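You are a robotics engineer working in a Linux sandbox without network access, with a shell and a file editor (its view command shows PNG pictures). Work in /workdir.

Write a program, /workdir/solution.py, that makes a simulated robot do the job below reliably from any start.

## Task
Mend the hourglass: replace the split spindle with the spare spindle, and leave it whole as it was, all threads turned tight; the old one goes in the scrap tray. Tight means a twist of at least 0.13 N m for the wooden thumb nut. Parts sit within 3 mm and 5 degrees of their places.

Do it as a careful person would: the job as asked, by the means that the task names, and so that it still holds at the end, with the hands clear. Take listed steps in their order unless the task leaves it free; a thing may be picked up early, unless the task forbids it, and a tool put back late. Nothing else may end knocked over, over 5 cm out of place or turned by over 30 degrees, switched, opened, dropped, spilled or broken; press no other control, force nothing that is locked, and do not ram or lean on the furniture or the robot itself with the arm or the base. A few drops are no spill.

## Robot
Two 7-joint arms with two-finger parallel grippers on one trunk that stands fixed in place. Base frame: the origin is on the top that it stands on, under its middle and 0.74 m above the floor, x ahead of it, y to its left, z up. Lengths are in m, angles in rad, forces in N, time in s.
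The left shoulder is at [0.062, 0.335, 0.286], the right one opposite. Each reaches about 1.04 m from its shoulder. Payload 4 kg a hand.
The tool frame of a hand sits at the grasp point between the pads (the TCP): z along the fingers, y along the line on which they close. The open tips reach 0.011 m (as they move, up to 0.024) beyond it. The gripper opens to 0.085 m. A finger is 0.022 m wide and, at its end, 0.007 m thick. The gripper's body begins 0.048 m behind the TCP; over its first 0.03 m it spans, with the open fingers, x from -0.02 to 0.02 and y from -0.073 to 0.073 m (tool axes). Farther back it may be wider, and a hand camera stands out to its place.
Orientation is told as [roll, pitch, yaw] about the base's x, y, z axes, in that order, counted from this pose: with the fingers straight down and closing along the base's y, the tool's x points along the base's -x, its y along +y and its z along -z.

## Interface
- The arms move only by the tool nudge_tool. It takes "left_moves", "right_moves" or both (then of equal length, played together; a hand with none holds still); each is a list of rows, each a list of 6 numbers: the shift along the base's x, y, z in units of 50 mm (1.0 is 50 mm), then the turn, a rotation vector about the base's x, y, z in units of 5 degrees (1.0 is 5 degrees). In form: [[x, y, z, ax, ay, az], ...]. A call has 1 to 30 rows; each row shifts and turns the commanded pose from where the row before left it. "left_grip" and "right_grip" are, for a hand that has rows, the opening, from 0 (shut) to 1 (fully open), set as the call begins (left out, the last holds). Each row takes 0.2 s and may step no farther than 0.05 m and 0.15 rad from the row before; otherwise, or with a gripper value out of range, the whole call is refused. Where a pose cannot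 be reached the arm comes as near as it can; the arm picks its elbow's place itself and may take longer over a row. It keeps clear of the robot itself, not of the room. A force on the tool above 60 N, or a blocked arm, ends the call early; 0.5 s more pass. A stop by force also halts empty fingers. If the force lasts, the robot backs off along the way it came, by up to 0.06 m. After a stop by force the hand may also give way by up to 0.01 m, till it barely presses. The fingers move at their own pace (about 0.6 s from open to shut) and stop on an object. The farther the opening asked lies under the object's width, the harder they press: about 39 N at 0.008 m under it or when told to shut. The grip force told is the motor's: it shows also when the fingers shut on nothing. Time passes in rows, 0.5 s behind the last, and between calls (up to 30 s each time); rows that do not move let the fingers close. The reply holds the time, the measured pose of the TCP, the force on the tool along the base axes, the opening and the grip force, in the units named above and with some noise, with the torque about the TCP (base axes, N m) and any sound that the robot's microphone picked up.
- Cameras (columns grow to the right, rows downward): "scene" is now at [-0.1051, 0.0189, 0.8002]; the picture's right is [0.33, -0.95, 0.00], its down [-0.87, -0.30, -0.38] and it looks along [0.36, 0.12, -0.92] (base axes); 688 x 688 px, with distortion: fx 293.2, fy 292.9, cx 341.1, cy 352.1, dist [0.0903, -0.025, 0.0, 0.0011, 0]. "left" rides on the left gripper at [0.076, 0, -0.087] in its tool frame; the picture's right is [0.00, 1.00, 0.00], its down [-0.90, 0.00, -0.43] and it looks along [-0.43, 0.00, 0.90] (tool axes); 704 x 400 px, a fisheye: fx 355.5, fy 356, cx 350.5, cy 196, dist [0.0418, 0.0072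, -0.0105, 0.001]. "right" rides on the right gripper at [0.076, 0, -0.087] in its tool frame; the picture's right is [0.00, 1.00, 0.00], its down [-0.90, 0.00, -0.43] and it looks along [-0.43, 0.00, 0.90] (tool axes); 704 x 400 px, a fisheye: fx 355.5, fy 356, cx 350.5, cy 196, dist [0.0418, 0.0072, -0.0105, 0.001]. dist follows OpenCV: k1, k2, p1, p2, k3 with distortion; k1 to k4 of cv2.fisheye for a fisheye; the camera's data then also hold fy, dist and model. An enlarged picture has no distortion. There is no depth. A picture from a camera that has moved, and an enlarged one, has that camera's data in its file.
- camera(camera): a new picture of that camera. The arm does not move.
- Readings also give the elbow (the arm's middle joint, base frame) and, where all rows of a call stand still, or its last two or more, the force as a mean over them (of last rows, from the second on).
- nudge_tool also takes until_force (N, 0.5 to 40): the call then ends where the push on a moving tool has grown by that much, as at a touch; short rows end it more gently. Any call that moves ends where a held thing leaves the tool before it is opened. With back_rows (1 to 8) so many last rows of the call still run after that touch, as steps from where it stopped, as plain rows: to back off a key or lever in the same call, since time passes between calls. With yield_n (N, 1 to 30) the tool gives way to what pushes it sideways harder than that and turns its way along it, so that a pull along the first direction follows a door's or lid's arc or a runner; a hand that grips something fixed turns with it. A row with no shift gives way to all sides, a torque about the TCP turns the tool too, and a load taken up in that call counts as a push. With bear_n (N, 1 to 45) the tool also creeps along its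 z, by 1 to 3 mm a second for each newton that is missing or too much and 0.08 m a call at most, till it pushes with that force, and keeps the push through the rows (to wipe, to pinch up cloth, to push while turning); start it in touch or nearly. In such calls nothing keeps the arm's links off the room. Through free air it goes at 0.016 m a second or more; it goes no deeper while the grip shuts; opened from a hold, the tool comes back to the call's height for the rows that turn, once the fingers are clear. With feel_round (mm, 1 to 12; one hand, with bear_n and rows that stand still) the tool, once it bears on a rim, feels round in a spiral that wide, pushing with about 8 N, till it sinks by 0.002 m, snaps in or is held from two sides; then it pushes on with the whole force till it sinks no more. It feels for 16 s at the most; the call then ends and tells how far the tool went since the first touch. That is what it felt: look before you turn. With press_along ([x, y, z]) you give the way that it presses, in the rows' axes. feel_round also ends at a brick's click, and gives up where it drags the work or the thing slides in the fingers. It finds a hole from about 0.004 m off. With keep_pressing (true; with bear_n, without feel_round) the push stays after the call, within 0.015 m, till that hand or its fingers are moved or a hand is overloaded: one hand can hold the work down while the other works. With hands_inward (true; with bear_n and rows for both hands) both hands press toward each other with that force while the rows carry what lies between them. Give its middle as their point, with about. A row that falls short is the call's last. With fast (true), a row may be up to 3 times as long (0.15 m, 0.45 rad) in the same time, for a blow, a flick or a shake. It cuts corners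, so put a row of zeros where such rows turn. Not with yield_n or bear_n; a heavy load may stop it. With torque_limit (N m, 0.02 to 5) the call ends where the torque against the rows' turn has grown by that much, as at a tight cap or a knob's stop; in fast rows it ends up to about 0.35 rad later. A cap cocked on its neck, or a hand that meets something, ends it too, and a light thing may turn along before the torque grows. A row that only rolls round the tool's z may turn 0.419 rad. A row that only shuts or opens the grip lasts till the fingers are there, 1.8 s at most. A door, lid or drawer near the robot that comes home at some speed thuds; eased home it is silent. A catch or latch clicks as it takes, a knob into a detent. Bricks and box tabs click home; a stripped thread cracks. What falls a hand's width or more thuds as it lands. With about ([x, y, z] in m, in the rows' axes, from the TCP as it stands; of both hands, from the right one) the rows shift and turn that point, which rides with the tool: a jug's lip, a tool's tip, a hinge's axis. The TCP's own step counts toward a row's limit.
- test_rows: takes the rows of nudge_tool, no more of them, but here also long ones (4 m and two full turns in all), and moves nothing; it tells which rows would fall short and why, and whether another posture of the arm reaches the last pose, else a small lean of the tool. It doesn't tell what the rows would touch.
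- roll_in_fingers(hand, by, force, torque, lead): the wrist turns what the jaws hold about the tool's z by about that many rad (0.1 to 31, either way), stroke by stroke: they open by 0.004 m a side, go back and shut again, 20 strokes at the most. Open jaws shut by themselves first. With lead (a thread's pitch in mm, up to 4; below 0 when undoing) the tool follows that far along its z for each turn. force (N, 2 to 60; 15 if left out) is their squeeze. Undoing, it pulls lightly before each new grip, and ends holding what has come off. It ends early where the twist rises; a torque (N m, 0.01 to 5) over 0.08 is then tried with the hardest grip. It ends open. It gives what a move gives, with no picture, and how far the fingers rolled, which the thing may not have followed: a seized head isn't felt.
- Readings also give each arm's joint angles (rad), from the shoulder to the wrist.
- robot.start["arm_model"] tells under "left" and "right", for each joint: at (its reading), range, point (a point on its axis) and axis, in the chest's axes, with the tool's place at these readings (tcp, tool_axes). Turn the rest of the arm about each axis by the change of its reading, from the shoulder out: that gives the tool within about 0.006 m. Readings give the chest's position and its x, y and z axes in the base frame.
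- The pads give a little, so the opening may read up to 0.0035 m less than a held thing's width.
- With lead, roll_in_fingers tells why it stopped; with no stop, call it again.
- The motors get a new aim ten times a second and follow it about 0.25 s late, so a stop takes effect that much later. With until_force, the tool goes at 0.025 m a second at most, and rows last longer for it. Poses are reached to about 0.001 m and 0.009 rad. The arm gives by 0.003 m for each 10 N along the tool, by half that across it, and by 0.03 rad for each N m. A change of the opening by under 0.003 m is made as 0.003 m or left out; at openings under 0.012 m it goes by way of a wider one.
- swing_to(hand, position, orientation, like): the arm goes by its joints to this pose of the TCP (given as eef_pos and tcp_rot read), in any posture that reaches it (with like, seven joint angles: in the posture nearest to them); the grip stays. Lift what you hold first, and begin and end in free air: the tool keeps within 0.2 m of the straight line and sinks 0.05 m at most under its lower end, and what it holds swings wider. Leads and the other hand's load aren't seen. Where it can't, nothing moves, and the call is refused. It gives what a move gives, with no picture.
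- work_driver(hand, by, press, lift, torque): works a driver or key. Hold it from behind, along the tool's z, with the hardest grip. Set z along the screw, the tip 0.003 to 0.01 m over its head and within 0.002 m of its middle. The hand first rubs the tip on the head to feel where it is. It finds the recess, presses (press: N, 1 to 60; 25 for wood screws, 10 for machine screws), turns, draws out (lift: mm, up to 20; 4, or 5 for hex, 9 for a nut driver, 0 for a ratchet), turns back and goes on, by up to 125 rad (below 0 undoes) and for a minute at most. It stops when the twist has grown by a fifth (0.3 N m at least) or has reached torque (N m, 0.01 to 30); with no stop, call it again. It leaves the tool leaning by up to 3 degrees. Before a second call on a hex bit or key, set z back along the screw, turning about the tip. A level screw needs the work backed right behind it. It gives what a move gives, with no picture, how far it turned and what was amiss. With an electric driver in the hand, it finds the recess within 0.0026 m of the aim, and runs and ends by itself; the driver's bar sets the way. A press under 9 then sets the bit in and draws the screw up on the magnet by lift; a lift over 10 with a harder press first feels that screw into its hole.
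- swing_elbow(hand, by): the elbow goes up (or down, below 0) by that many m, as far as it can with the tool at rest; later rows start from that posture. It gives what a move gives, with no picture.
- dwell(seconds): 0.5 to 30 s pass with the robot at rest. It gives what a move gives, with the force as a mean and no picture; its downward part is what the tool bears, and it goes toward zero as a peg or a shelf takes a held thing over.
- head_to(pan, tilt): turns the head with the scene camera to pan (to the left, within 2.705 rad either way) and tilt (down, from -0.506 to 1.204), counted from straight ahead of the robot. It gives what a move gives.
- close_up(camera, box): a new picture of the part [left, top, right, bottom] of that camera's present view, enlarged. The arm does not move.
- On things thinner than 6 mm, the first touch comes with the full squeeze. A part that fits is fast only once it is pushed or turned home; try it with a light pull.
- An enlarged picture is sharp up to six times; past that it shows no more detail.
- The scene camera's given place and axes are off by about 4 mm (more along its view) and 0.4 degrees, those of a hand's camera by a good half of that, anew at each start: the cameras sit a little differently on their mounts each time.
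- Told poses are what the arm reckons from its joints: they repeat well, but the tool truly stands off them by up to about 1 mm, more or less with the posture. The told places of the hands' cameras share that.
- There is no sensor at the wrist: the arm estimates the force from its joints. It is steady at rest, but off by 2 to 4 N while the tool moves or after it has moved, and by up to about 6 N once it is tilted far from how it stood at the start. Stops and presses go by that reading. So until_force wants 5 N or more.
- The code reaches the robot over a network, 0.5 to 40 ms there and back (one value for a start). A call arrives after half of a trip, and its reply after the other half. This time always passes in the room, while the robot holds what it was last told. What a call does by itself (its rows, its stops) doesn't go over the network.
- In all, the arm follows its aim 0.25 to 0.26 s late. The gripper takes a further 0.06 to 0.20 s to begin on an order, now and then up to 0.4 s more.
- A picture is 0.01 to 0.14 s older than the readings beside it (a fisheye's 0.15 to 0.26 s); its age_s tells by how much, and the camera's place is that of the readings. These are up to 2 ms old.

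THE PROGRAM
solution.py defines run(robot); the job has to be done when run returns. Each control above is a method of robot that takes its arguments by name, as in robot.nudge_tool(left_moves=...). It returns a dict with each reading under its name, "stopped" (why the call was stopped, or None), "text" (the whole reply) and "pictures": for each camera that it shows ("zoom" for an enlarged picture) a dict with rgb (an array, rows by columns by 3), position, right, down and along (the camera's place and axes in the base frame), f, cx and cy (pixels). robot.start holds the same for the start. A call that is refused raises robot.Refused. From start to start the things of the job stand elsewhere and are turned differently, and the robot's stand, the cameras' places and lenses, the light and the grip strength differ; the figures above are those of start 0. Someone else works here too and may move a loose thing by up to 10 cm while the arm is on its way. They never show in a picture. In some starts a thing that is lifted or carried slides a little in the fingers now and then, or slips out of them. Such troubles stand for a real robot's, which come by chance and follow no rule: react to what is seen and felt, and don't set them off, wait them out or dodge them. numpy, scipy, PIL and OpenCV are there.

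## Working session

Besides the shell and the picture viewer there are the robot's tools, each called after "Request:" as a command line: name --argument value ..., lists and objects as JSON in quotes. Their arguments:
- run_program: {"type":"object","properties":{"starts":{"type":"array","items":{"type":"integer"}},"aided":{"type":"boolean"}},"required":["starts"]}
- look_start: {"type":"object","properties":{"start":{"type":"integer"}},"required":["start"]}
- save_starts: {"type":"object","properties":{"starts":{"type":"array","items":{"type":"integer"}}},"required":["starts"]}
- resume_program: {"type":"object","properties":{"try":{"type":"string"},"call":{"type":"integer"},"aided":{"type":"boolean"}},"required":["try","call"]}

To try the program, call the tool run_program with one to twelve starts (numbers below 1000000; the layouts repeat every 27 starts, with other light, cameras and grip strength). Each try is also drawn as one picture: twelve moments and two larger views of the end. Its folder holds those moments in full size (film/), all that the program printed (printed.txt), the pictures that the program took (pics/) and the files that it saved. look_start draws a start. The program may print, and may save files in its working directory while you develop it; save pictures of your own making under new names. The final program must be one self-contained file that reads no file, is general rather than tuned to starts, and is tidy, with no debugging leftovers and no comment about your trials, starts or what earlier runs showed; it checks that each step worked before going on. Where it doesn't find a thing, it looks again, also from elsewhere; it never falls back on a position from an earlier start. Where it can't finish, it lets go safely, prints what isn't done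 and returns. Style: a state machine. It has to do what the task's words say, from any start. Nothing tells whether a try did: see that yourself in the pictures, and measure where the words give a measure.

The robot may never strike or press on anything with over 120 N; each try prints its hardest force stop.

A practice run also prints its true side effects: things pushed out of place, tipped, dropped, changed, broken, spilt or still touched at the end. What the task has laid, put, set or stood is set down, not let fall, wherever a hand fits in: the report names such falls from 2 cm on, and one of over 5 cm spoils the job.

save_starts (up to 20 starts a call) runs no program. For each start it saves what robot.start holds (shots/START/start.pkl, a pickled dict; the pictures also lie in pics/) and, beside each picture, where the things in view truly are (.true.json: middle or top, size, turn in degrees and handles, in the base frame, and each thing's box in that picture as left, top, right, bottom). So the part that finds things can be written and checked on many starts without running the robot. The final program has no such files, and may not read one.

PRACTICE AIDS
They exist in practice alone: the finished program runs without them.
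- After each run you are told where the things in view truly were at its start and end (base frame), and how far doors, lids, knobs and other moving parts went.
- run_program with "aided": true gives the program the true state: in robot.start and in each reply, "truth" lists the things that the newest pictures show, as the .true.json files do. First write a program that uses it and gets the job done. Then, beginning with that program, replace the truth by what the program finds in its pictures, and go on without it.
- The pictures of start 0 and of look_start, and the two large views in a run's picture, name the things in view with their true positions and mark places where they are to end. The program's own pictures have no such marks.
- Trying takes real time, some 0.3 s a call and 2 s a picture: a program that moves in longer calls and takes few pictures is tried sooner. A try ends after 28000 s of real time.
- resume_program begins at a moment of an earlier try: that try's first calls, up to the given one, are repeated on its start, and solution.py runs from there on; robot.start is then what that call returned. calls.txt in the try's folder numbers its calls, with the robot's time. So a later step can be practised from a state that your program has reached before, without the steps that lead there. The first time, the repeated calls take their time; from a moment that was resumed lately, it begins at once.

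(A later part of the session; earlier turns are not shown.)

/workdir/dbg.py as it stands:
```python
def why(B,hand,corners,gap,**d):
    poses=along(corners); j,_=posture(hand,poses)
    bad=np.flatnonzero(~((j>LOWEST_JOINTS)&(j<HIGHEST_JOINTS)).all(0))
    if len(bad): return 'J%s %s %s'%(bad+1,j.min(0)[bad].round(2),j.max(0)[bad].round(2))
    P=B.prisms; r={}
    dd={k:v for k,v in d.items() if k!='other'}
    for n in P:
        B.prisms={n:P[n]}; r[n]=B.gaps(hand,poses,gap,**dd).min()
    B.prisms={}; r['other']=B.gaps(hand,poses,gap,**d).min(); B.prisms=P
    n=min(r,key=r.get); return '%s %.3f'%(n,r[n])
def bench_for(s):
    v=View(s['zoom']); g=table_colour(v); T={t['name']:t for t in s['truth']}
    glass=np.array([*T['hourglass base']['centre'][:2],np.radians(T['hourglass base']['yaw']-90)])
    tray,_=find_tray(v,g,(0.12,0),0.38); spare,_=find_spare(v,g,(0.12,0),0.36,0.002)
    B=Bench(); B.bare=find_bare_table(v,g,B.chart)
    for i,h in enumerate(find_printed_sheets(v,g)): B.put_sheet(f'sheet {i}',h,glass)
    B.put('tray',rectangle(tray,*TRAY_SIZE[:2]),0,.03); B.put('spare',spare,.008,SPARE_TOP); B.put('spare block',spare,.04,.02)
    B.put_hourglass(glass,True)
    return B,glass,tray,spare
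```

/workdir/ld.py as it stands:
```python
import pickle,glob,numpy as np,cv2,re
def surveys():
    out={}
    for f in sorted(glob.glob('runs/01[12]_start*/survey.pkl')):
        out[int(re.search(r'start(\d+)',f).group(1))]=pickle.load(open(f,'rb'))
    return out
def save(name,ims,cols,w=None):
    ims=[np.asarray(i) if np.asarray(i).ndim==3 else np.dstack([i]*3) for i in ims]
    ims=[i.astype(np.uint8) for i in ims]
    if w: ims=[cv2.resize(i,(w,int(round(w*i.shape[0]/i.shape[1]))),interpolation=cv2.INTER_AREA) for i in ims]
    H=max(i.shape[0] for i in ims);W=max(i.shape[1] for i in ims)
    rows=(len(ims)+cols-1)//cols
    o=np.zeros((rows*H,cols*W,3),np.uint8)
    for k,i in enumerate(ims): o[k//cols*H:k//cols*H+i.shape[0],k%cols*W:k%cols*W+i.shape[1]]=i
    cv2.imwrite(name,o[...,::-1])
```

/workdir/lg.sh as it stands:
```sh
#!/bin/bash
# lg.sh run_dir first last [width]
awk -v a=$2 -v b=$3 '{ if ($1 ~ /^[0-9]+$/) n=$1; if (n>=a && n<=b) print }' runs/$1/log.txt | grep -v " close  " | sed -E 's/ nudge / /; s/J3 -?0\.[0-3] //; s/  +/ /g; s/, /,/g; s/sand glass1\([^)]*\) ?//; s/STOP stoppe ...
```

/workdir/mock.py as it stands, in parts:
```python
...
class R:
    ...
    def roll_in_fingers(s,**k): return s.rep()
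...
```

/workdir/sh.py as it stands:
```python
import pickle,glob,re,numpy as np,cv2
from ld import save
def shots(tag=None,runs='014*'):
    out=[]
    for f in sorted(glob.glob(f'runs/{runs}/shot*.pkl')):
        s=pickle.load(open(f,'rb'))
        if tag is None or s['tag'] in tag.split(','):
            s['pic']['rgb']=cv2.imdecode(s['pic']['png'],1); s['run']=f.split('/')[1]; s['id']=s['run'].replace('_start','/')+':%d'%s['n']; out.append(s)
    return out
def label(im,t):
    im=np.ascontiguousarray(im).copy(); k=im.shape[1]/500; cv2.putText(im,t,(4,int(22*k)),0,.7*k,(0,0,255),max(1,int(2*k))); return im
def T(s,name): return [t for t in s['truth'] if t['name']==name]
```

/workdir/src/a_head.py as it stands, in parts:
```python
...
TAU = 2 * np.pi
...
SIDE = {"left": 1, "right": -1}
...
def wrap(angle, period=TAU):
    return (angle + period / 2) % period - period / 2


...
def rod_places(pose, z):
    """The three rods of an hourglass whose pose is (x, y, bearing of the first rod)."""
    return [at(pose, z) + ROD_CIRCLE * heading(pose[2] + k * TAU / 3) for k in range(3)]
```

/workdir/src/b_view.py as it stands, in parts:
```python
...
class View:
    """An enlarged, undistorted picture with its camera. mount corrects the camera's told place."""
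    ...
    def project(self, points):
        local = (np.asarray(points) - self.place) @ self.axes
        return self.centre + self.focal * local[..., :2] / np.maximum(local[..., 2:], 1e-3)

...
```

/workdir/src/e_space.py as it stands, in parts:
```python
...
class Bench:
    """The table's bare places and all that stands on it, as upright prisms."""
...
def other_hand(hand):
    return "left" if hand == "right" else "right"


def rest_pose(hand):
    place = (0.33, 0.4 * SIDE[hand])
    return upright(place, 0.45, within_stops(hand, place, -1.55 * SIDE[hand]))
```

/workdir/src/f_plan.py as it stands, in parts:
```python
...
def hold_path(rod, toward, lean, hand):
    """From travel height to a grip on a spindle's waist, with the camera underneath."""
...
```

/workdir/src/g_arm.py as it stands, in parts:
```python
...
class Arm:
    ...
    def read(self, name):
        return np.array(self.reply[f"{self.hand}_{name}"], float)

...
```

View /workdir/pics/a.png

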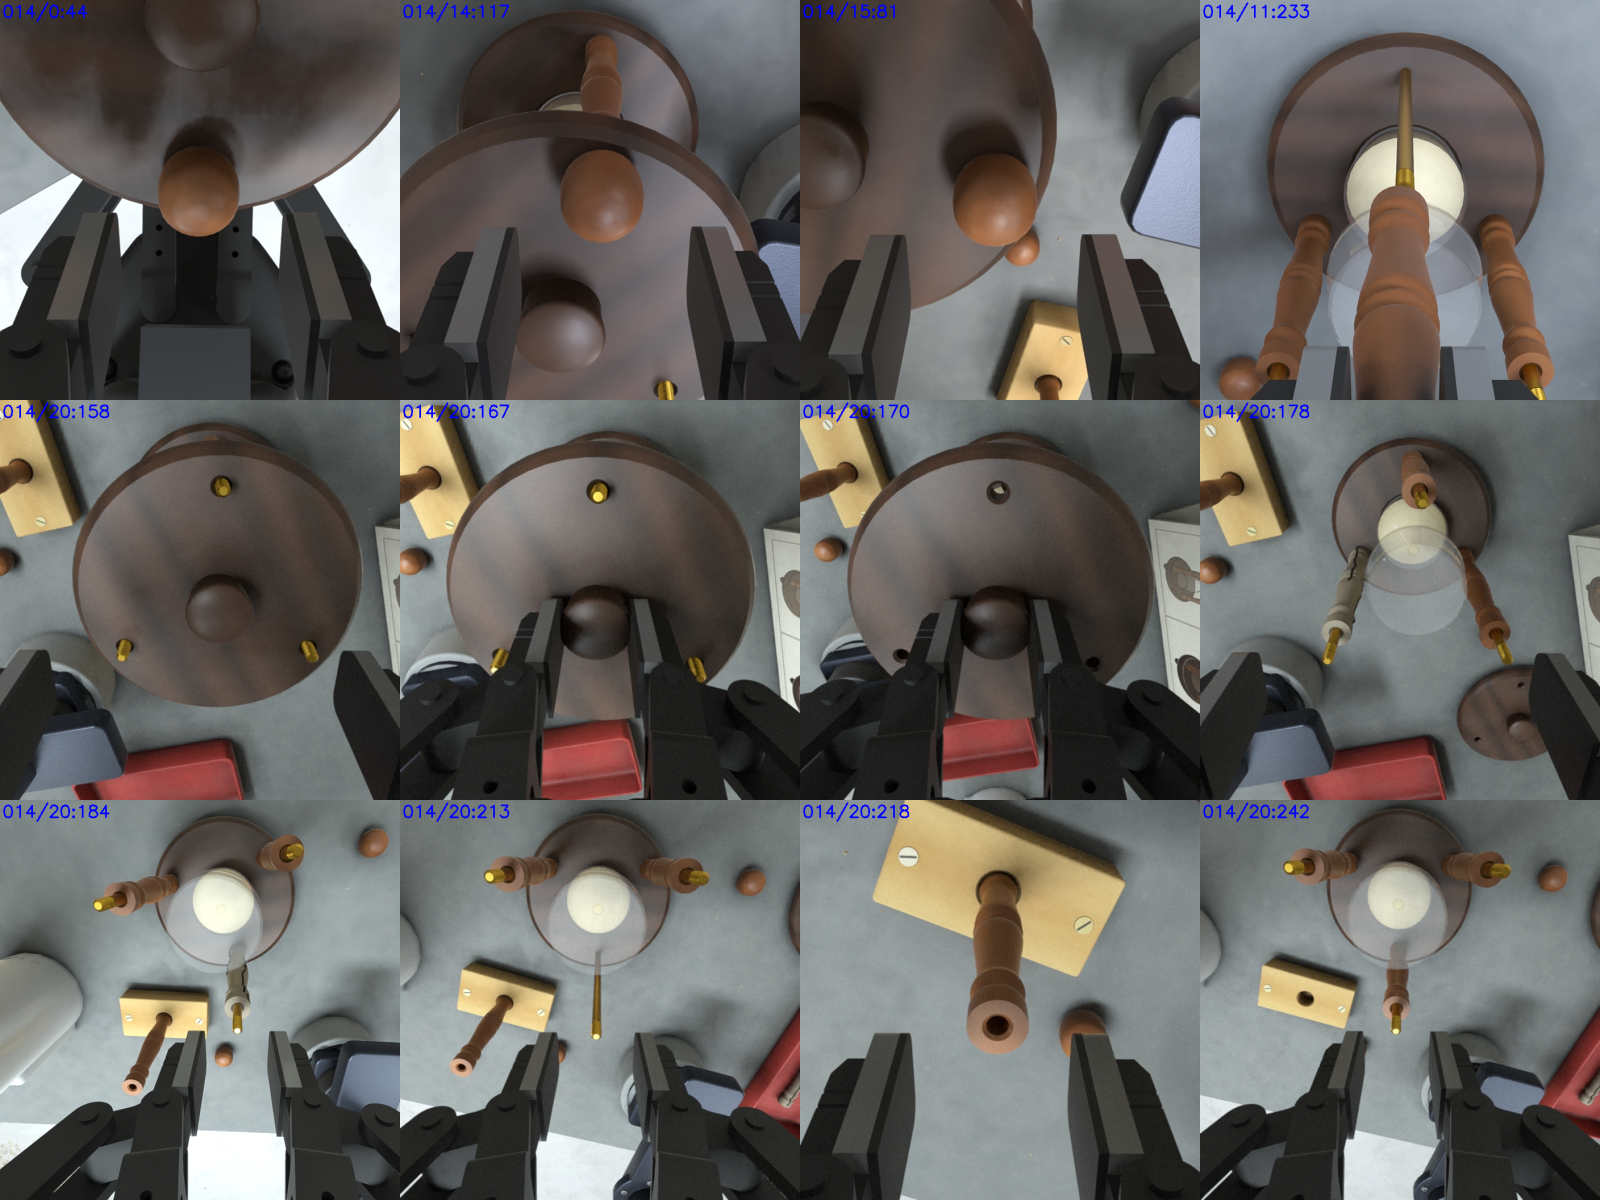

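```bash
cd /workdir; grep -n "== " runs/014_start20/log.txt | tail -5 | tr '\n' ' '; ./lg.sh 014_start20 268 336 190 | sed -E 's/(base|top|cherry|spare)[12]\([^)]*\) ?//g' | awk 'NR<6 || NR>15' | cut -c1-150
```

```text
322:== steady 276 327:== screw_on 280 388:== screw_on 335 447:== screw_on 388 514:== inspect 449  > see_held_top None
269 r n30 [170.1,131.7,188.6] r[-102.2] F[0.8,-0.2,0.6] Tz0.01 g26.0/29 uf=5 STOP30 force | 
270 r n2 [170.1,131.7,188.5] r[-102.2] F[1.0,0.0,0.2] Tz0.02 g43.9/0
271 r n3 [169.9,131.3,224.7] r[-102.2] F[-0.7,-0.8,-0.9] Tz-0.01 g43.9/0
272 r n2 [169.9,131.3,224.5] r[-102.2] F[-0.7,-1.0,-0.8] Tz-0.02 g85.3/0
281 swing r n0 [123.8,117.5,350.1] r[53.7] F[1.4,-1.9,-1.8] Tz-0.11 g85.3/0 | 
282 r n6 [124.5,117.6,214.8] r[53.6] F[0.3,-0.8,-1.3] Tz-0.11 g35.6/0
283 r n1 [124.5,117.6,215.1] r[53.6] F[0.2,-0.9,-1.5] Tz-0.1 g35.6/0
 > see_rod_end [125.2,117.2,162.0]
285 r n6 [124.9,117.0,350.4] r[53.6] F[0.9,-0.6,-0.9] Tz-0.19 g35.6/0
286 swing r n0 [221.8,6.7,349.7] r[-1.2] F[1.0,-0.5,-1.7] Tz-0.02 g35.6/0
287 r n11 [221.2,6.6,62.1] r[-1.1] F[1.4,-2.1,1.0] Tz0.04 g35.6/0
288 r n1 [221.3,6.7,62.5] r[-1.1] F[1.5,-2.0,1.0] Tz0.05 g35.6/0
 > see_nut [221.6,6.9,0.0]
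290 r n5 [222.4,7.6,31.9] r[-1.1] F[1.9,-0.4,0.8] Tz0.11 g35.6/0
291 r n2 [221.1,6.6,30.0] r[-1.1] F[1.1,-1.9,0.4] Tz0.0 g35.6/0
292 r n2 [221.1,6.2,28.7] r[-1.1] F[1.7,0.5,1.2] Tz-0.13 g35.6/0
293 r n2 [222.1,7.8,28.0] r[-1.1] F[3.3,-0.5,0.9] Tz-0.14 g35.6/0
294 r n2 [221.2,6.6,26.8] r[-1.1] F[2.0,0.3,1.5] Tz-0.16 g35.6/0
 > line_up miss [-0.37 -0.35] tip [0 0 0] aim off [-0.3 -0. -0.2]
295 r n2 [221.2,6.6,26.9] r[-1.1] F[1.1,-1.6,0.8] Tz-0.28 g21.3/19 | nut1(221,7,11 y92 t0)
296 r n30 [125.3,117.3,231.5] r[-47.7] F[1.2,-2.9,-1.8] Tz0.09 g21.3/19 | nut1(125,118,216 y46 t0)
297 r n15 [125.4,117.5,224.7] r[53.5] F[1.0,1.3,-0.3] Tz-0.08 g21.3/19 J3 -0.4 | nut1(125,117,209 y147 t0)
298 r n1 [125.3,117.4,224.6] r[53.4] F[0.9,1.0,-0.2] Tz-0.08 g21.3/19 J3 -0.4
300 r n3 [124.9,117.3,205.6] r[53.4] F[0.0,-1.2,-0.2] Tz-0.04 g21.3/19 J3 -0.4 | nut1(125,117,190 y147 t0)
301 r n2 [125.0,116.8,203.9] r[53.4] F[1.2,-2.4,-1.7] Tz-0.07 g21.3/19 J3 -0.4 | nut1(125,117,188 y147 t0)
302 r n2 [124.9,116.9,202.7] r[53.4] F[-0.7,-0.4,0.2] Tz0.01 g21.3/19 J3 -0.4 | nut1(125,117,187 y147 t0)
303 r n2 [125.0,116.8,200.6] r[53.4] F[1.8,-0.9,-2.2] Tz0.06 g21.3/19 J3 -0.4 | nut1(125,117,185 y147 t0)
 > line_up miss [-0.03 -0.01] tip [-0.4 0. 26.9] aim off [-0.1 0.5 -0.4]
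304 r n13 [124.6,116.6,193.6] r[53.4] F[1.3,0.6,0.5] Tz-0.13 g21.3/19 J3 -0.4 uf=5 STOP10 force | nut1(124,116,
305 r n30 [124.6,116.7,193.3] r[109.8] F[-0.6,-0.9,-3.1] Tz-0.18 g21.3/19 J3 0.9 | nut1(125,116,177 y-157 t0)
306 r n30 [124.7,116.3,193.6] r[54.0] F[1.3,-3.0,0.1] Tz-0.16 g32.0/0 J3 -0.4 | nut1(124,116,177 y-157 t0)
307 r n30 [124.4,116.5,193.7] r[53.5] F[0.6,-2.4,-0.5] Tz0.02 g21.6/19 J3 -0.4 tl=0.12 STOP1 torque
308 r n30 [123.4,115.7,193.5] r[141.7] F[3.8,-1.1,-1.3] Tz-0.04 g31.7/0 J3 -2.1
309 r n6 [123.7,115.2,193.4] r[141.6] F[2.5,-1.2,-2.4] Tz0.06 g31.7/0 J3 -2.1
310 r n30 [123.6,115.7,192.8] r[-161.9] F[5.0,-0.2,-0.4] Tz-0.06 g21.3/19 J3 -0.8 tl=0.12 | nut1(123,116,176 y-102 t0)
311 r n30 [123.6,115.1,193.6] r[142.0] F[1.1,1.8,-2.4] Tz-0.07 g32.5/0 J3 -2.1 | nut1(124,117,176 y-102 t0)
312 r n30 [123.8,115.5,193.3] r[142.0] F[1.4,2.4,-2.9] Tz0.09 g21.6/19 J3 -2.1 tl=0.12 STOP1 torque | top1(1
313 r n27 [122.6,114.6,193.5] r[142.0] F[1.2,1.4,-1.0] Tz0.01 g31.7/0 J3 -2.1 | 
314 r n30 [123.0,114.8,192.7] r[-0.8,-0.1,-161.6] F[0.4,0.9,-0.7] Tz-0.18 g21.3/18 J3 -0.8 tl=0.12 | spare1(1
315 r n30 [122.1,114.6,193.7] r[-0.5,-0.2,142.2] F[1.7,-1.5,-0.3] Tz-0.01 g32.5/0 J3 -2.1 | top1(168,129,163 
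316 r n30 [123.1,114.6,192.6] r[-0.5,-0.1,-161.6] F[2.2,0.2,-2.2] Tz-0.01 g21.6/18 J3 -0.8 tl=0.12 | spare1(1
317 r n30 [123.0,114.7,193.4] r[-0.6,-0.2,142.1] F[0.2,-0.7,-0.1] Tz-0.17 g31.7/0 J3 -2.1 | spare1(123,117,87
318 r n30 [123.1,115.0,193.1] r[-0.6,-0.2,142.1] F[0.2,-1.3,0.8] Tz-0.02 g21.3/19 J3 -2.1 tl=0.12 STOP2 torque | top1(168,129,163 y-74 
319 r n27 [122.3,114.4,192.9] r[-0.6,-0.2,142.2] F[0.4,-1.5,-1.9] Tz-0.05 g32.5/0 J3 -2.1 | 
320 r n30 [122.8,115.1,192.5] r[-0.6,-0.1,-73.4] F[2.7,-1.4,0.3] Tz-0.12 g21.3/19 J3 -1.2 tl=0.12 STOP23 torque | top1(168,129,163 y-73 t
321 r n14 [125.0,117.1,188.5] r[53.7] F[3.3,-0.9,0.3] Tz-0.07 g32.0/0 J3 -1.6 | nut1(123,116,175 y160 t0)
322 r n30 [124.6,117.5,188.4] r[3.9] F[0.2,-3.0,-2.2] Tz-0.16 g21.3/18 J3 -1.5 tl=0.12 STOP8 torque | spare1(
323 r n30 [123.1,116.6,188.2] r[141.9] F[0.2,-1.1,-0.9] Tz-0.21 g32.5/0 J3 -2.1 | nut1(122,117,174 y110 t0)
324 r n10 [122.9,115.7,187.8] r[141.8] F[3.4,-0.5,0.0] Tz-0.09 g32.5/0 J3 -2.1
325 r n30 [123.1,115.8,187.9] r[142.1] F[4.3,-2.2,-1.3] Tz0.13 g21.6/7 J3 -2.1 tl=0.12 STOP1 torque | nut1(121
326 r n27 [123.1,115.8,187.8] r[142.1] F[3.7,-2.4,-1.3] Tz0.13 g32.0/0 J3 -2.1 | nut1(122,118,174 y110 t0)
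327 r n30 [123.6,116.0,187.3] r[-0.4,0.1,-161.7] F[0.7,-1.2,-0.8] Tz0.0 g21.6/19 J3 -0.8 tl=0.12 | top1(167,12
328 r n30 [122.8,115.4,188.2] r[142.3] F[1.3,-0.7,0.2] Tz-0.04 g31.7/0 J3 -2.1 | nu
329 r n8 [122.6,115.8,188.2] r[84.8] F[-1.9,-2.1,-1.4] Tz0.1 g21.3/28 J3 -1.7 tl=0.22 | nut1(123,117,174 y110 t0)
330 r n5 [122.7,115.8,188.2] r[84.8] F[-2.1,-2.5,-1.1] Tz0.09 g21.3/30 J3 -1.7
331 r n2 [122.6,115.8,188.2] r[-0.4,0.0,84.8] F[0.4,-1.0,-2.3] Tz-0.16 g35.9/0 J3 -1.7 | 
332 r n3 [122.8,115.3,224.1] r[-0.4,0.0,84.8] F[1.8,-1.6,-3.1] Tz-0.04 g35.9/0 J3 -1.8
333 r n13 [125.7,118.2,225.0] r[0.4,-0.1,-3.3] F[1.2,-2.4,0.7] Tz0.1 g35.9/0 J3 -1.5 | 
334 r n1 [125.6,118.2,224.8] r[0.4,-0.1,-3.2] F[1.5,-2.2,0.7] Tz0.12 g35.9/0 J3 -1.5 | 
 > see_nut [122.4,117.3,162.0]
== screw_on 335
336 r n6 [125.2,117.5,350.8] r[0.5,-0.1,-3.2] F[0.6,1.4,-3.0] Tz-0.05 g35.9/0 J3 -1.6
```

```bash
cd /workdir; cat > nt.py <<'E'
import sys,re
# per call: tool yaw,z, grip, nut nearest the tool (z, yaw rel. base), base
run,a,b=sys.argv[1],int(sys.argv[2]),int(sys.argv[3]); st={}
for l in open(f'runs/{run}/log.txt'):
    m=re.match(r'(\d+) t\d+ (\w+)',l)
    if not m: continue
    n=int(m.group(1)); ch=False
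    for nm,x,y,z,yaw,t in re.findall(r'(\w+)\((-?\d+),(-?\d+),(-?\d+) y(-?\d+) t(\w+)\)',l): st[nm]=(int(x),int(y),int(z),int(yaw),t)
    p=re.search(r' n(\d+) \[(.*?)\] r\[(.*?)\] F\[(.*?)\] Tz(\S+) g(\S+)',l)
    if a<=n<=b and p:
        P=eval(p.group(2)); g=float(p.group(6).split('/')[0])
        if g>26 and len(sys.argv)<5: continue
        nut=min((v for k,v in st.items() if k.startswith('nut')),key=lambda v:(v[0]-P[0])**2+(v[1]-P[1])**2)
        s=re.search(r'STOP stopped in row (\d+)',l)
        print(n,'xyz',*P,'r%.0f'%eval(p.group(3))[2],'Fz',eval(p.group(4))[2],'Tz',p.group(5),'g',p.group(6),'S'+s.group(1) if s else '','| nut',*nut[:3],'rel',(nut[3]-st['base1'][3]+180)%360-180,'t'+nut[4],'| base',*st['base1'][:2],st['base1'][3],'t'+st['base1'][4],'top',st['top1'][2],re.findall(r"\['.*'\]",l)or'')
E
python3 nt.py 014_start20 44 72 | head -14; echo; python3 nt.py 014_start20 320 331;  echo; python3 nt.py 014_start20 357 386; echo; python3 nt.py 014_start20 410 442; grep -h " roll_" runs/014_start20/log.txt | cut -c1-500
```

```text
50 xyz 181.7 176.8 189.1 r49 Fz -0.4 Tz -0.07 g 20.8/28  | nut 182 177 174 rel -79 t0 | base 172 131 -72 t0 top 162 
52 xyz 182.1 177.1 189.2 r49 Fz 1.5 Tz 0.0 g 21.6/19  | nut 182 177 174 rel -135 t0 | base 172 131 -72 t0 top 163 
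54 xyz 181.8 176.8 189.3 r49 Fz 1.9 Tz 0.06 g 21.3/19  | nut 182 177 175 rel 170 t0 | base 172 131 -72 t0 top 162 
56 xyz 182.0 177.2 189.4 r49 Fz 2.1 Tz 0.09 g 21.6/18  | nut 182 177 176 rel 113 t0 | base 172 131 -72 t0 top 163 
58 xyz 182.2 177.2 189.4 r48 Fz -0.2 Tz 0.0 g 21.6/19  | nut 182 177 176 rel 57 t0 | base 172 131 -72 t0 top 163 
60 xyz 181.9 176.9 189.2 r49 Fz -2.0 Tz -0.08 g 21.3/18  | nut 182 177 177 rel -2 t0 | base 172 131 -72 t0 top 162 
62 xyz 181.7 177.3 189.6 r49 Fz 3.3 Tz 0.09 g 21.6/19  | nut 182 178 178 rel -58 t0 | base 172 131 -72 t0 top 162 
64 xyz 182.1 177.2 189.0 r48 Fz 0.8 Tz 0.01 g 20.8/18  | nut 182 177 178 rel -114 t0 | base 172 131 -72 t0 top 162 
66 xyz 182.0 177.5 188.6 r48 Fz -0.3 Tz -0.09 g 21.3/18  | nut 182 177 178 rel -170 t0 | base 172 131 -72 t0 top 162 
67 xyz 181.7 177.1 200.9 r48 Fz -2.9 Tz -0.03 g 21.3/19  | nut 181 177 190 rel -170 t0 | base 172 131 -72 t0 top 162 
68 xyz 182.0 176.8 229.4 r48 Fz -2.7 Tz 0.07 g 21.3/18  | nut 182 176 219 rel -170 t0 | base 172 131 -72 t0 top 162 
69 xyz 310.9 184.2 229.8 r-161 Fz 0.1 Tz -0.16 g 21.3/18  | nut 311 184 219 rel -23 t0 | base 172 131 -72 t0 top 162 
70 xyz 342.6 186.2 28.5 r-176 Fz -1.5 Tz 0.09 g 21.3/18  | nut 343 186 18 rel -37 t0 | base 172 131 -72 t0 top 162 
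71 xyz 342.6 185.6 34.0 r-176 Fz -1.5 Tz 0.07 g 21.3/18  | nut 343 186 24 rel -38 t0 | base 172 131 -72 t0 top 162 

320 xyz 122.8 115.1 192.5 r-73 Fz 0.3 Tz -0.12 g 21.3/19 S23 | nut 123 115 175 rel -127 t1 | base 168 129 -73 t1 top 163 ["['stopped in row 23 (right hand): the torque grew by the amount asked; the commanded pose is now the measured one']"]
322 xyz 124.6 117.5 188.4 r4 Fz -2.2 Tz -0.16 g 21.3/18 S8 | nut 122 117 175 rel -175 t0 | base 167 130 -75 t0 top 163 ["['stopped in row 8 (right hand): the torque grew by the amount asked; the commanded pose is now the measured one']"]
325 xyz 123.1 115.8 187.9 r142 Fz -1.3 Tz 0.13 g 21.6/7 S1 | nut 121 117 174 rel -175 t0 | base 167 130 -75 t0 top 163 ["['stopped in row 1 (right hand): the torque grew by the amount asked; the commanded pose is now the measured one']"]
327 xyz 123.6 116.0 187.3 r-162 Fz -0.8 Tz 0.0 g 21.6/19  | nut 122 116 174 rel -118 t0 | base 167 129 -74 t0 top 163 
329 xyz 122.6 115.8 188.2 r85 Fz -1.4 Tz 0.1 g 21.3/28  | nut 123 117 174 rel -176 t0 | base 168 130 -74 t0 top 163 
330 xyz 122.7 115.8 188.2 r85 Fz -1.1 Tz 0.09 g 21.3/30  | nut 123 117 174 rel -176 t0 | base 168 130 -74 t0 top 163 

357 xyz 202.2 97.4 202.3 r43 Fz -0.6 Tz 0.02 g 21.3/19  | nut 202 98 186 rel -155 t0 | base 168 129 -74 t0 top 163 
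358 xyz 202.1 96.2 202.1 r43 Fz -2.0 Tz -0.19 g 21.3/19  | nut 202 97 186 rel -155 t0 | base 168 129 -74 t0 top 163 
359 xyz 202.1 96.2 200.9 r43 Fz -1.4 Tz -0.08 g 21.3/19  | nut 202 97 185 rel -155 t0 | base 168 129 -74 t0 top 163 
360 xyz 202.0 96.5 193.7 r43 Fz 0.9 Tz -0.02 g 21.3/19 S10 | nut 202 97 178 rel -155 t0 | base 168 129 -74 t0 top 163 
361 xyz 201.9 96.6 193.3 r99 Fz -0.5 Tz 0.01 g 21.3/20  | nut 202 97 177 rel -99 t0 | base 168 129 -74 t0 top 163 
363 xyz 202.1 96.2 193.2 r99 Fz 0.1 Tz 0.01 g 22.1/19  | nut 202 97 176 rel -43 t0 | base 168 129 -74 t0 top 163 
365 xyz 202.4 96.2 193.6 r-92 Fz 0.1 Tz -0.04 g 20.8/19 S15 | nut 202 96 176 rel -178 t0 | base 168 129 -74 t0 top 163 ["['stopped in row 15 (right hand): the torque grew by the amount asked; the commanded pose is now the measured one']"]
367 xyz 202.7 96.7 192.3 r99 Fz -0.8 Tz 0.16 g 21.3/19  | nut 202 97 176 rel -124 t0 | base 168 129 -73 t0 top 163 
369 xyz 202.4 96.9 192.6 r-40 Fz -1.9 Tz -0.11 g 21.3/19 S11 | nut 203 97 175 rel 154 t0 | base 168 129 -73 t0 top 163 ["['stopped in row 11 (right hand): the torque grew by the amount asked; the commanded pose is now the measured one']"]
372 xyz 199.2 95.1 191.7 r-172 Fz -1.6 Tz 0.05 g 20.8/19  | nut 199 96 175 rel -149 t0 | base 166 129 -76 t0 top 163 
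374 xyz 199.8 95.2 192.5 r131 Fz -2.5 Tz -0.06 g 21.6/19 S4 | nut 200 96 175 rel -151 t0 | base 167 129 -75 t0 top 163 ["['stopped in row 4 (right hand): the torque grew by the amount asked; the commanded pose is now the measured one']"]
376 xyz 198.3 95.0 191.5 r-172 Fz -0.1 Tz -0.12 g 21.6/19  | nut 198 95 174 rel -93 t0 | base 166 129 -77 t0 top 163 
378 xyz 198.0 94.8 191.0 r-171 Fz -1.5 Tz -0.04 g 21.3/18  | nut 197 95 173 rel -38 t0 | base 165 129 -77 t0 top 163 
380 xyz 198.0 94.0 192.0 r99 Fz -0.8 Tz -0.16 g 21.6/19 S7 | nut 198 95 173 rel -70 t0 | base 166 129 -77 t0 top 163 ["['stopped in row 7 (right hand): the torque grew by the amount asked; the commanded pose is now the measured one']"]
382 xyz 197.2 93.9 190.7 r38 Fz -0.2 Tz -0.2 g 21.3/18 S12 | nut 198 94 173 rel -154 t0 | base 165 129 -77 t0 top 163 ["['stopped in row 12 (right hand): the torque grew by the amount asked; the commanded pose is now the measured one']"]

410 xyz 178.5 174.4 202.2 r48 Fz 0.4 Tz 0.02 g 21.3/19  | nut 178 174 186 rel -174 t0 | base 165 129 -77 t0 top 163 
411 xyz 178.7 173.5 201.4 r48 Fz 0.4 Tz -0.07 g 21.3/19  | nut 179 173 185 rel -174 t0 | base 165 129 -77 t0 top 163 
412 xyz 178.7 174.6 200.1 r48 Fz -0.1 Tz -0.22 g 21.3/18  | nut 178 174 184 rel -174 t0 | base 165 129 -77 t0 top 163 
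413 xyz 179.1 174.3 193.9 r48 Fz 0.3 Tz 0.03 g 21.3/18 S11 | nut 179 174 178 rel -177 t0 | base 165 130 -77 t0 top 163 
414 xyz 178.8 174.1 193.5 r105 Fz -2.8 Tz -0.02 g 21.3/19  | nut 179 174 177 rel -121 t0 | base 165 130 -77 t0 top 163 
416 xyz 178.8 173.7 193.1 r105 Fz 0.0 Tz -0.16 g 21.6/18  | nut 178 175 177 rel -62 t0 | base 165 130 -77 t0 top 163 
418 xyz 178.8 174.2 194.1 r47 Fz -0.6 Tz -0.16 g 21.6/19 S3 | nut 179 175 176 rel -64 t0 | base 165 130 -77 t0 top 163 ["['stopped in row 3 (right hand): the torque grew by the amount asked; the commanded pose is now the measured one']"]
421 xyz 179.5 172.9 193.1 r-179 Fz -0.3 Tz -0.14 g 21.3/19  | nut 178 173 176 rel -9 t0 | base 165 129 -77 t0 top 163 
423 xyz 178.5 172.7 193.4 r91 Fz -0.5 Tz -0.13 g 21.6/18 S6 | nut 178 174 176 rel -44 t0 | base 164 129 -77 t0 top 163 ["['stopped in row 6 (right hand): the torque grew by the amount asked; the commanded pose is now the measured one']"]
426 xyz 177.7 172.1 192.6 r-178 Fz 0.3 Tz -0.14 g 21.6/19  | nut 177 173 176 rel 18 t1 | base 164 129 -78 t1 top 163 
428 xyz 178.2 172.2 192.0 r-178 Fz -0.6 Tz -0.06 g 21.6/19  | nut 178 173 175 rel 73 t1 | base 164 129 -78 t1 top 163 
430 xyz 177.3 172.0 193.2 r117 Fz -0.8 Tz -0.1 g 21.3/19 S5 | nut 177 173 175 rel 66 t1 | base 163 129 -78 t1 top 163 ["['stopped in row 5 (right hand): the torque grew by the amount asked; the commanded pose is now the measured one']"]
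432 xyz 177.4 171.0 193.1 r126 Fz 0.7 Tz 0.07 g 21.6/19 S2 | nut 177 172 175 rel 66 t1 | base 163 128 -78 t1 top 163 ["['stopped in row 2 (right hand): the torque grew by the amount asked; the commanded pose is now the measured one']"]
434 xyz 177.1 169.9 193.2 r101 Fz -0.2 Tz -0.16 g 21.6/19 S5 | nut 177 172 175 rel 41 t1 | base 163 128 -78 t1 top 163 ["['stopped in row 5 (right hand): the torque grew by the amount asked; the commanded pose is now the measured one']"]
437 xyz 175.5 169.1 192.7 r70 Fz 1.4 Tz 0.01 g 20.8/29  | nut 176 171 175 rel -16 t1 | base 162 128 -78 t1 top 163 
438 xyz 175.5 169.1 192.7 r69 Fz 1.4 Tz 0.02 g 20.8/29  | nut 176 171 175 rel -16 t1 | base 162 128 -78 t1 top 163 
384 t1135 roll_ r n0 [196.7, 93.2, 189.2] r[0.0, 0.0, 92.7] F[2.4, 0.1, -0.6] Tz-0.08 g32.8/0 J3 -1.9 STOP the twist at the wrist rose to the torque asked for ['fingers rolled: 0.663', 'strokes: 2', 'stopped: the twist at the wrist rose to the torque asked for'] | base1(165,129,86 y-77 t0) sand glass1(165,129,87 y-77 t0) cherry1(197,95,87 y-80 t0) spare1(119,119,87 y-100 t0) top1(166,130,163 y-78 t0) nut1(120,119,174 y106 t0) nut3(197,95,173 y111 t0)
```

```bash
cd /workdir
for s in 20 11 14 15 23 26 0; do echo "S$s"; n=$(grep -m1 "== steady" runs/014_start$s/log.txt | cut -d' ' -f3); ./lg.sh 014_start$s $((n-8)) $((n+9)) 400 | grep -E "calibrate_cam|base1|see_nut|g1[0-9]\." | sed -E 's/(top|cherry|spare|nut|split)[123]\([^)]*\) ?//g' | cut -c1-170; done; grep -h "calibrate_camera" runs/014_start20/log.txt
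```

```text
S20
 > calibrate_camera [163.1,134.1,1172.5]
40 l n2 [188.6,186.8,83.1] r[0.0,-52.1,-124.6] F[0.8,0.0,0.7] Tz0.23 g14.8/29 | base1(164,134,86 y-83 t0) 
 > see_nut [181.6,177.1,162.0]
S11
 > calibrate_camera [185.1,45.8,156.2]
40 l n2 [238.4,56.3,83.2] r[-0.1,-51.9,-164.2] F[0.4,0.2,-1.6] Tz-0.06 g14.7/34 | base1(185,46,86 y100 t0) 
 > see_nut [231.2,54.5,162.0]
S14
 > calibrate_camera [149.2,-22.7,419.3]
40 l n2 [196.7,6.5,83.0] r[-0.1,-51.9,-120.5] F[1.3,-1.1,1.7] Tz-0.17 g14.8/30 | base1(149,-22,86 y-126 t0) 
 > see_nut [191.4,-3.4,162.0]
S15
 > calibrate_camera [180.9,-8.5,1055.6]
40 l n2 [208.5,39.9,82.9] r[0.0,-52.1,-120.0] F[-1.2,0.8,2.0] Tz0.34 g14.8/35 | base1(180,-8,86 y-90 t0) 
 > see_nut [204.5,32.1,162.0]
S23
 > calibrate_camera [81.7,-147.9,1692.2]
40 l n2 [134.1,-163.0,83.0] r[0.2,-51.9,-168.5] F[3.6,-1.5,1.7] Tz-0.24 g14.4/38 | 
 > see_nut [124.6,-165.7,162.0]
S26
 > calibrate_camera [150.4,-105.5,189.0]
40 l n2 [204.6,-95.8,83.0] r[-0.1,-51.9,-168.8] F[-1.6,1.9,1.0] Tz0.26 g14.5/32 | 
 > see_nut [196.6,-97.4,162.0]
S0
 > calibrate_camera [220.9,16.8,1530.7]
40 r n2 [269.7,-13.8,83.2] r[0.0,-52.2,147.6] F[-0.3,2.7,2.2] Tz0.2 g14.3/39
  > calibrate_camera [164.7, 134.6, 1178.0]
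  > calibrate_camera [163.1, 134.1, 1172.5]
```

```bash
cd /workdir; ./lg.sh 014_start20 41 50 400 | sed -E 's/(top|cherry|spare|nut|split)[123]\([^)]*\) ?//g' | cut -c1-170; python3 - <<'E'
import glob,pickle
exec(''.join(open(f).read() for f in sorted(glob.glob('src/[a-f]_*.py'))+['dbg.py']))
d=pickle.load(open(glob.glob('runs/014_start3/ck*STEADY.pkl')[0],'rb')); B=Bench(); B.__dict__.update(d['bench']); J=d['job']
print(J['seen_by'],J['spare'],J['tray'])
for n,p in B.prisms.items():
    if n.startswith('sheet'): print(n,p[0].min(0).round(2),p[0].max(0).round(2),p[3])
for h in SIDE:
  g=J['seen_by'][h]
  for k,rod in enumerate(rod_places(g,0)):
    if h=='left' and k==2 or True:
      o=[]
      for off in np.radians([-36,0,36]):
        o.append(why(B,h,hold_path(rod,g[2]+k*TAU/3+off,.9,h),.028,other=rest_pose(other_hand(h)),ignore=[f'hourglass rod {k}']))
      print(h,k,int(np.degrees(wrap(g[2]+k*TAU/3))),o)
E
```

```text
41 swing r n0 [181.8,176.9,350.2] r[104.7] F[0.8,0.5,-0.8] Tz-0.07 g85.3/0
42 r n6 [181.5,177.5,224.4] r[104.7] F[0.3,0.4,0.3] Tz0.07 g36.4/0
43 r n1 [181.4,177.5,224.8] r[104.7] F[0.3,0.3,0.2] Tz0.07 g36.4/0 | 
 > see_nut [181.6,177.1,162.0]
45 r n5 [181.5,176.9,194.0] r[104.7] F[-0.2,0.6,0.5] Tz0.04 g36.4/0
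46 r n2 [181.6,176.5,191.6] r[104.7] F[-0.9,0.5,1.0] Tz0.15 g36.4/0
47 r n2 [181.5,177.6,190.6] r[104.7] F[-0.1,0.2,-0.9] Tz0.07 g36.4/0
48 r n2 [181.5,176.9,189.7] r[104.7] F[1.0,0.2,0.9] Tz-0.07 g36.4/0
49 r n2 [181.2,176.7,188.7] r[104.7] F[-0.7,0.4,-0.2] Tz0.01 g36.4/0
 > line_up miss [-0.45 -0.36] tip [0 0 0] aim off [-0.7 -0.4 -0.3]
50 r n30 [181.7,176.8,189.1] r[48.8] F[1.0,0.5,-0.4] Tz-0.07 g20.8/28 J3 -1.2 | base1(172,131,86 y-72 t0) Traceback (most recent call last):
  File "<stdin>", line 2, in <module>
  File "<string>", line 6, in <module>
    from ._optimize import *
    from scipy.linalg import cholesky, issymmetric, LinAlgError
    from ._cythonized_array_utils import *
  File "scipy/linalg/_cythonized_array_utils.pyx", line 11, in init scipy.linalg._cythonized_array_utils
    from scipy._lib._array_api import (Array, array_namespace, is_lazy_array,
                                       is_numpy, is_marray, xp_result_device,
                                       xp_size, xp_result_type)
    from scipy._lib.array_api_compat import (
    ...<11 lines>...
    )
    from numpy import *  # noqa: F403  # pyright: ignore[reportWildcardImportFromLibrary]
    ^^^^^^^^^^^^^^^^^^^
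  File "<frozen importlib._bootstrap>", line 1418, in _handle_fromlist
  File "<frozen importlib._bootstrap>", line 1420, in _handle_fromlist
    import numpy.f2py as f2py
    from . import diagnose, f2py2e
    from . import (
    ...<8 lines>...
    )
    from .crackfortran import markoutercomma
    from pathlib import Path
    from ._local import *
    import ntpath
  File "<frozen importlib._bootstrap>", line 1360, in _find_and_load
  File "<frozen importlib._bootstrap>", line 1331, in _find_and_load_unlocked
  File "<frozen importlib._bootstrap>", line 935, in _load_unlocked
  File "<frozen importlib._bootstrap>", line 1176, in exec_module
  File "<frozen ntpath>", line 172, in <module>
  File "/workdir/nt.py", line 3, in <module>
    run,a,b=sys.argv[1],int(sys.argv[2]),int(sys.argv[3]); st={}
            ~~~~~~~~^^^
IndexError: list index out of range
```

View /workdir/shots/3/pics/000_scene.png

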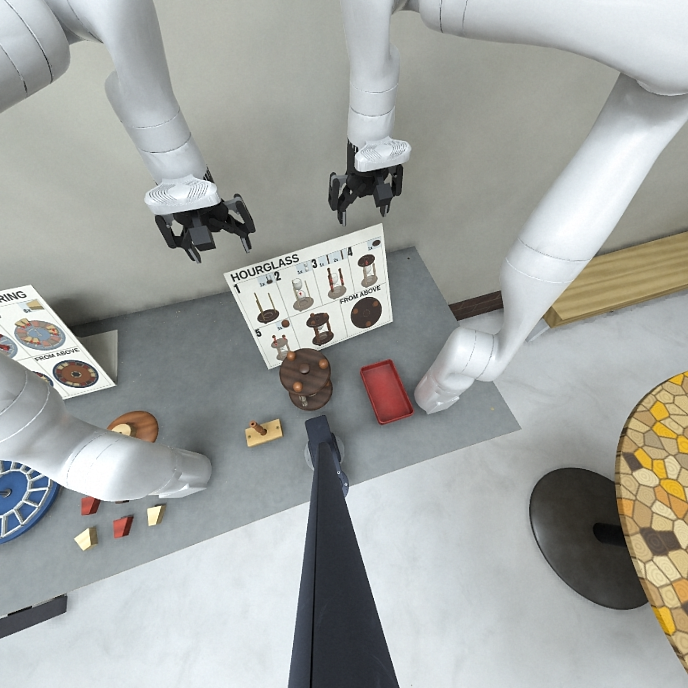

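```bash
cd /workdir; mv nt.py nuts.py; rm -rf __pycache__
python3 - <<'E'
import glob,pickle
exec(''.join(open(f).read() for f in sorted(glob.glob('src/[a-f]_*.py'))+['dbg.py']))
d=pickle.load(open(glob.glob('runs/014_start3/ck*STEADY.pkl')[0],'rb')); B=Bench(); B.__dict__.update(d['bench']); J=d['job']
print(J['seen_by'],J['spare'],J['tray'])
for n,p in B.prisms.items():
    if n.startswith('sheet'): print(n,p[0].round(2).tolist(),round(p[3],2))
for h in SIDE:
  g=J['seen_by'][h]
  for k,rod in enumerate(rod_places(g,0)):
      o=[]
      for off in np.radians([-36,0,24,36]):
        o.append(why(B,h,hold_path(rod,g[2]+k*TAU/3+off,.9,h),.028,other=rest_pose(other_hand(h)),ignore=[f'hourglass rod {k}'])[:26])
      print(h,k,int(np.degrees(wrap(g[2]+k*TAU/3))),o)
from sh import *
s=shots('survey','014_start3')[0]; v=View(s['pic']); im=s['pic']['rgb'].copy()
for n,p in B.prisms.items():
    if n.startswith('sheet') and n.endswith(' 0'): cv2.polylines(im,[v.project(np.c_[p[0],0*p[0][:,0]]).astype(np.int32)],True,(255,0,0),2)
save('pics/a.png',[im],1,700)
E
```

```text
{'left': array([ 0.177282  , -0.00635123,  0.50308205]), 'right': array([ 0.17588064, -0.0075241 ,  0.4875755 ])} [0.1   0.142] [ 0.1075 -0.2075  0.    ]
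sheet 0 0 [[0.64, -0.42], [0.64, 0.16], [0.64, 0.16], [0.37, 0.11], [0.29, 0.1], [0.28, 0.1], [0.28, 0.09], [0.28, 0.07], [0.29, 0.06], [0.32, -0.27], [0.32, -0.28], [0.35, -0.32], [0.35, -0.33], [0.36, -0.33], [0.45, -0.36], [0.64, -0.42]] 0.07
sheet 0 1 [[0.29, 0.1], [0.33, -0.3], [0.35, -0.32], [0.35, -0.33], [0.36, -0.33], [0.45, -0.36], [0.64, -0.42], [0.64, -0.42], [0.64, 0.16], [0.64, 0.16], [0.37, 0.11]] 0.14
sheet 0 2 [[0.31, 0.1], [0.36, -0.33], [0.45, -0.36], [0.64, -0.42], [0.64, -0.42], [0.64, 0.16], [0.64, 0.16], [0.37, 0.11]] 0.21
sheet 0 3 [[0.34, 0.11], [0.39, -0.34], [0.45, -0.36], [0.64, -0.42], [0.64, -0.42], [0.64, 0.16], [0.64, 0.16], [0.37, 0.11]] 0.28
left 0 28 ['J[6] [1.47] [2.17]', 'sheet 0 2 -0.075', 'sheet 0 2 -0.035', 'sheet 0 1 -0.020']
left 1 148 ['J[4 6] [2.47 0.9 ] [3.14 2', 'J[4] [2.17] [2.58]', 'post 0 -0.048', 'post 4 -0.081']
left 2 -91 ['J[6] [1.59] [2.3]', 'J[4 6] [0.   1.86] [1.01 2', 'J[4 6] [0.   1.89] [0.97 2', 'J[4 6] [0.   1.86] [1.01 2']
right 0 27 ['J[6] [1.36] [2.01]', 'J[6] [1.68] [2.46]', 'J[4 6] [0.  1.8] [1.11 2.8', 'J[4 6] [0.   1.82] [1.09 2']
right 1 147 ['J[6] [1.64] [2.41]', 'J[6] [1.35] [2.03]', 'post 5 -0.077', 'post 4 -0.080']
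right 2 -92 ['J[4] [2.44] [3.14]', 'J[4] [2.41] [3.14]', 'J[4] [2.2] [2.63]', 'sheet 0 3 -0.010']
```

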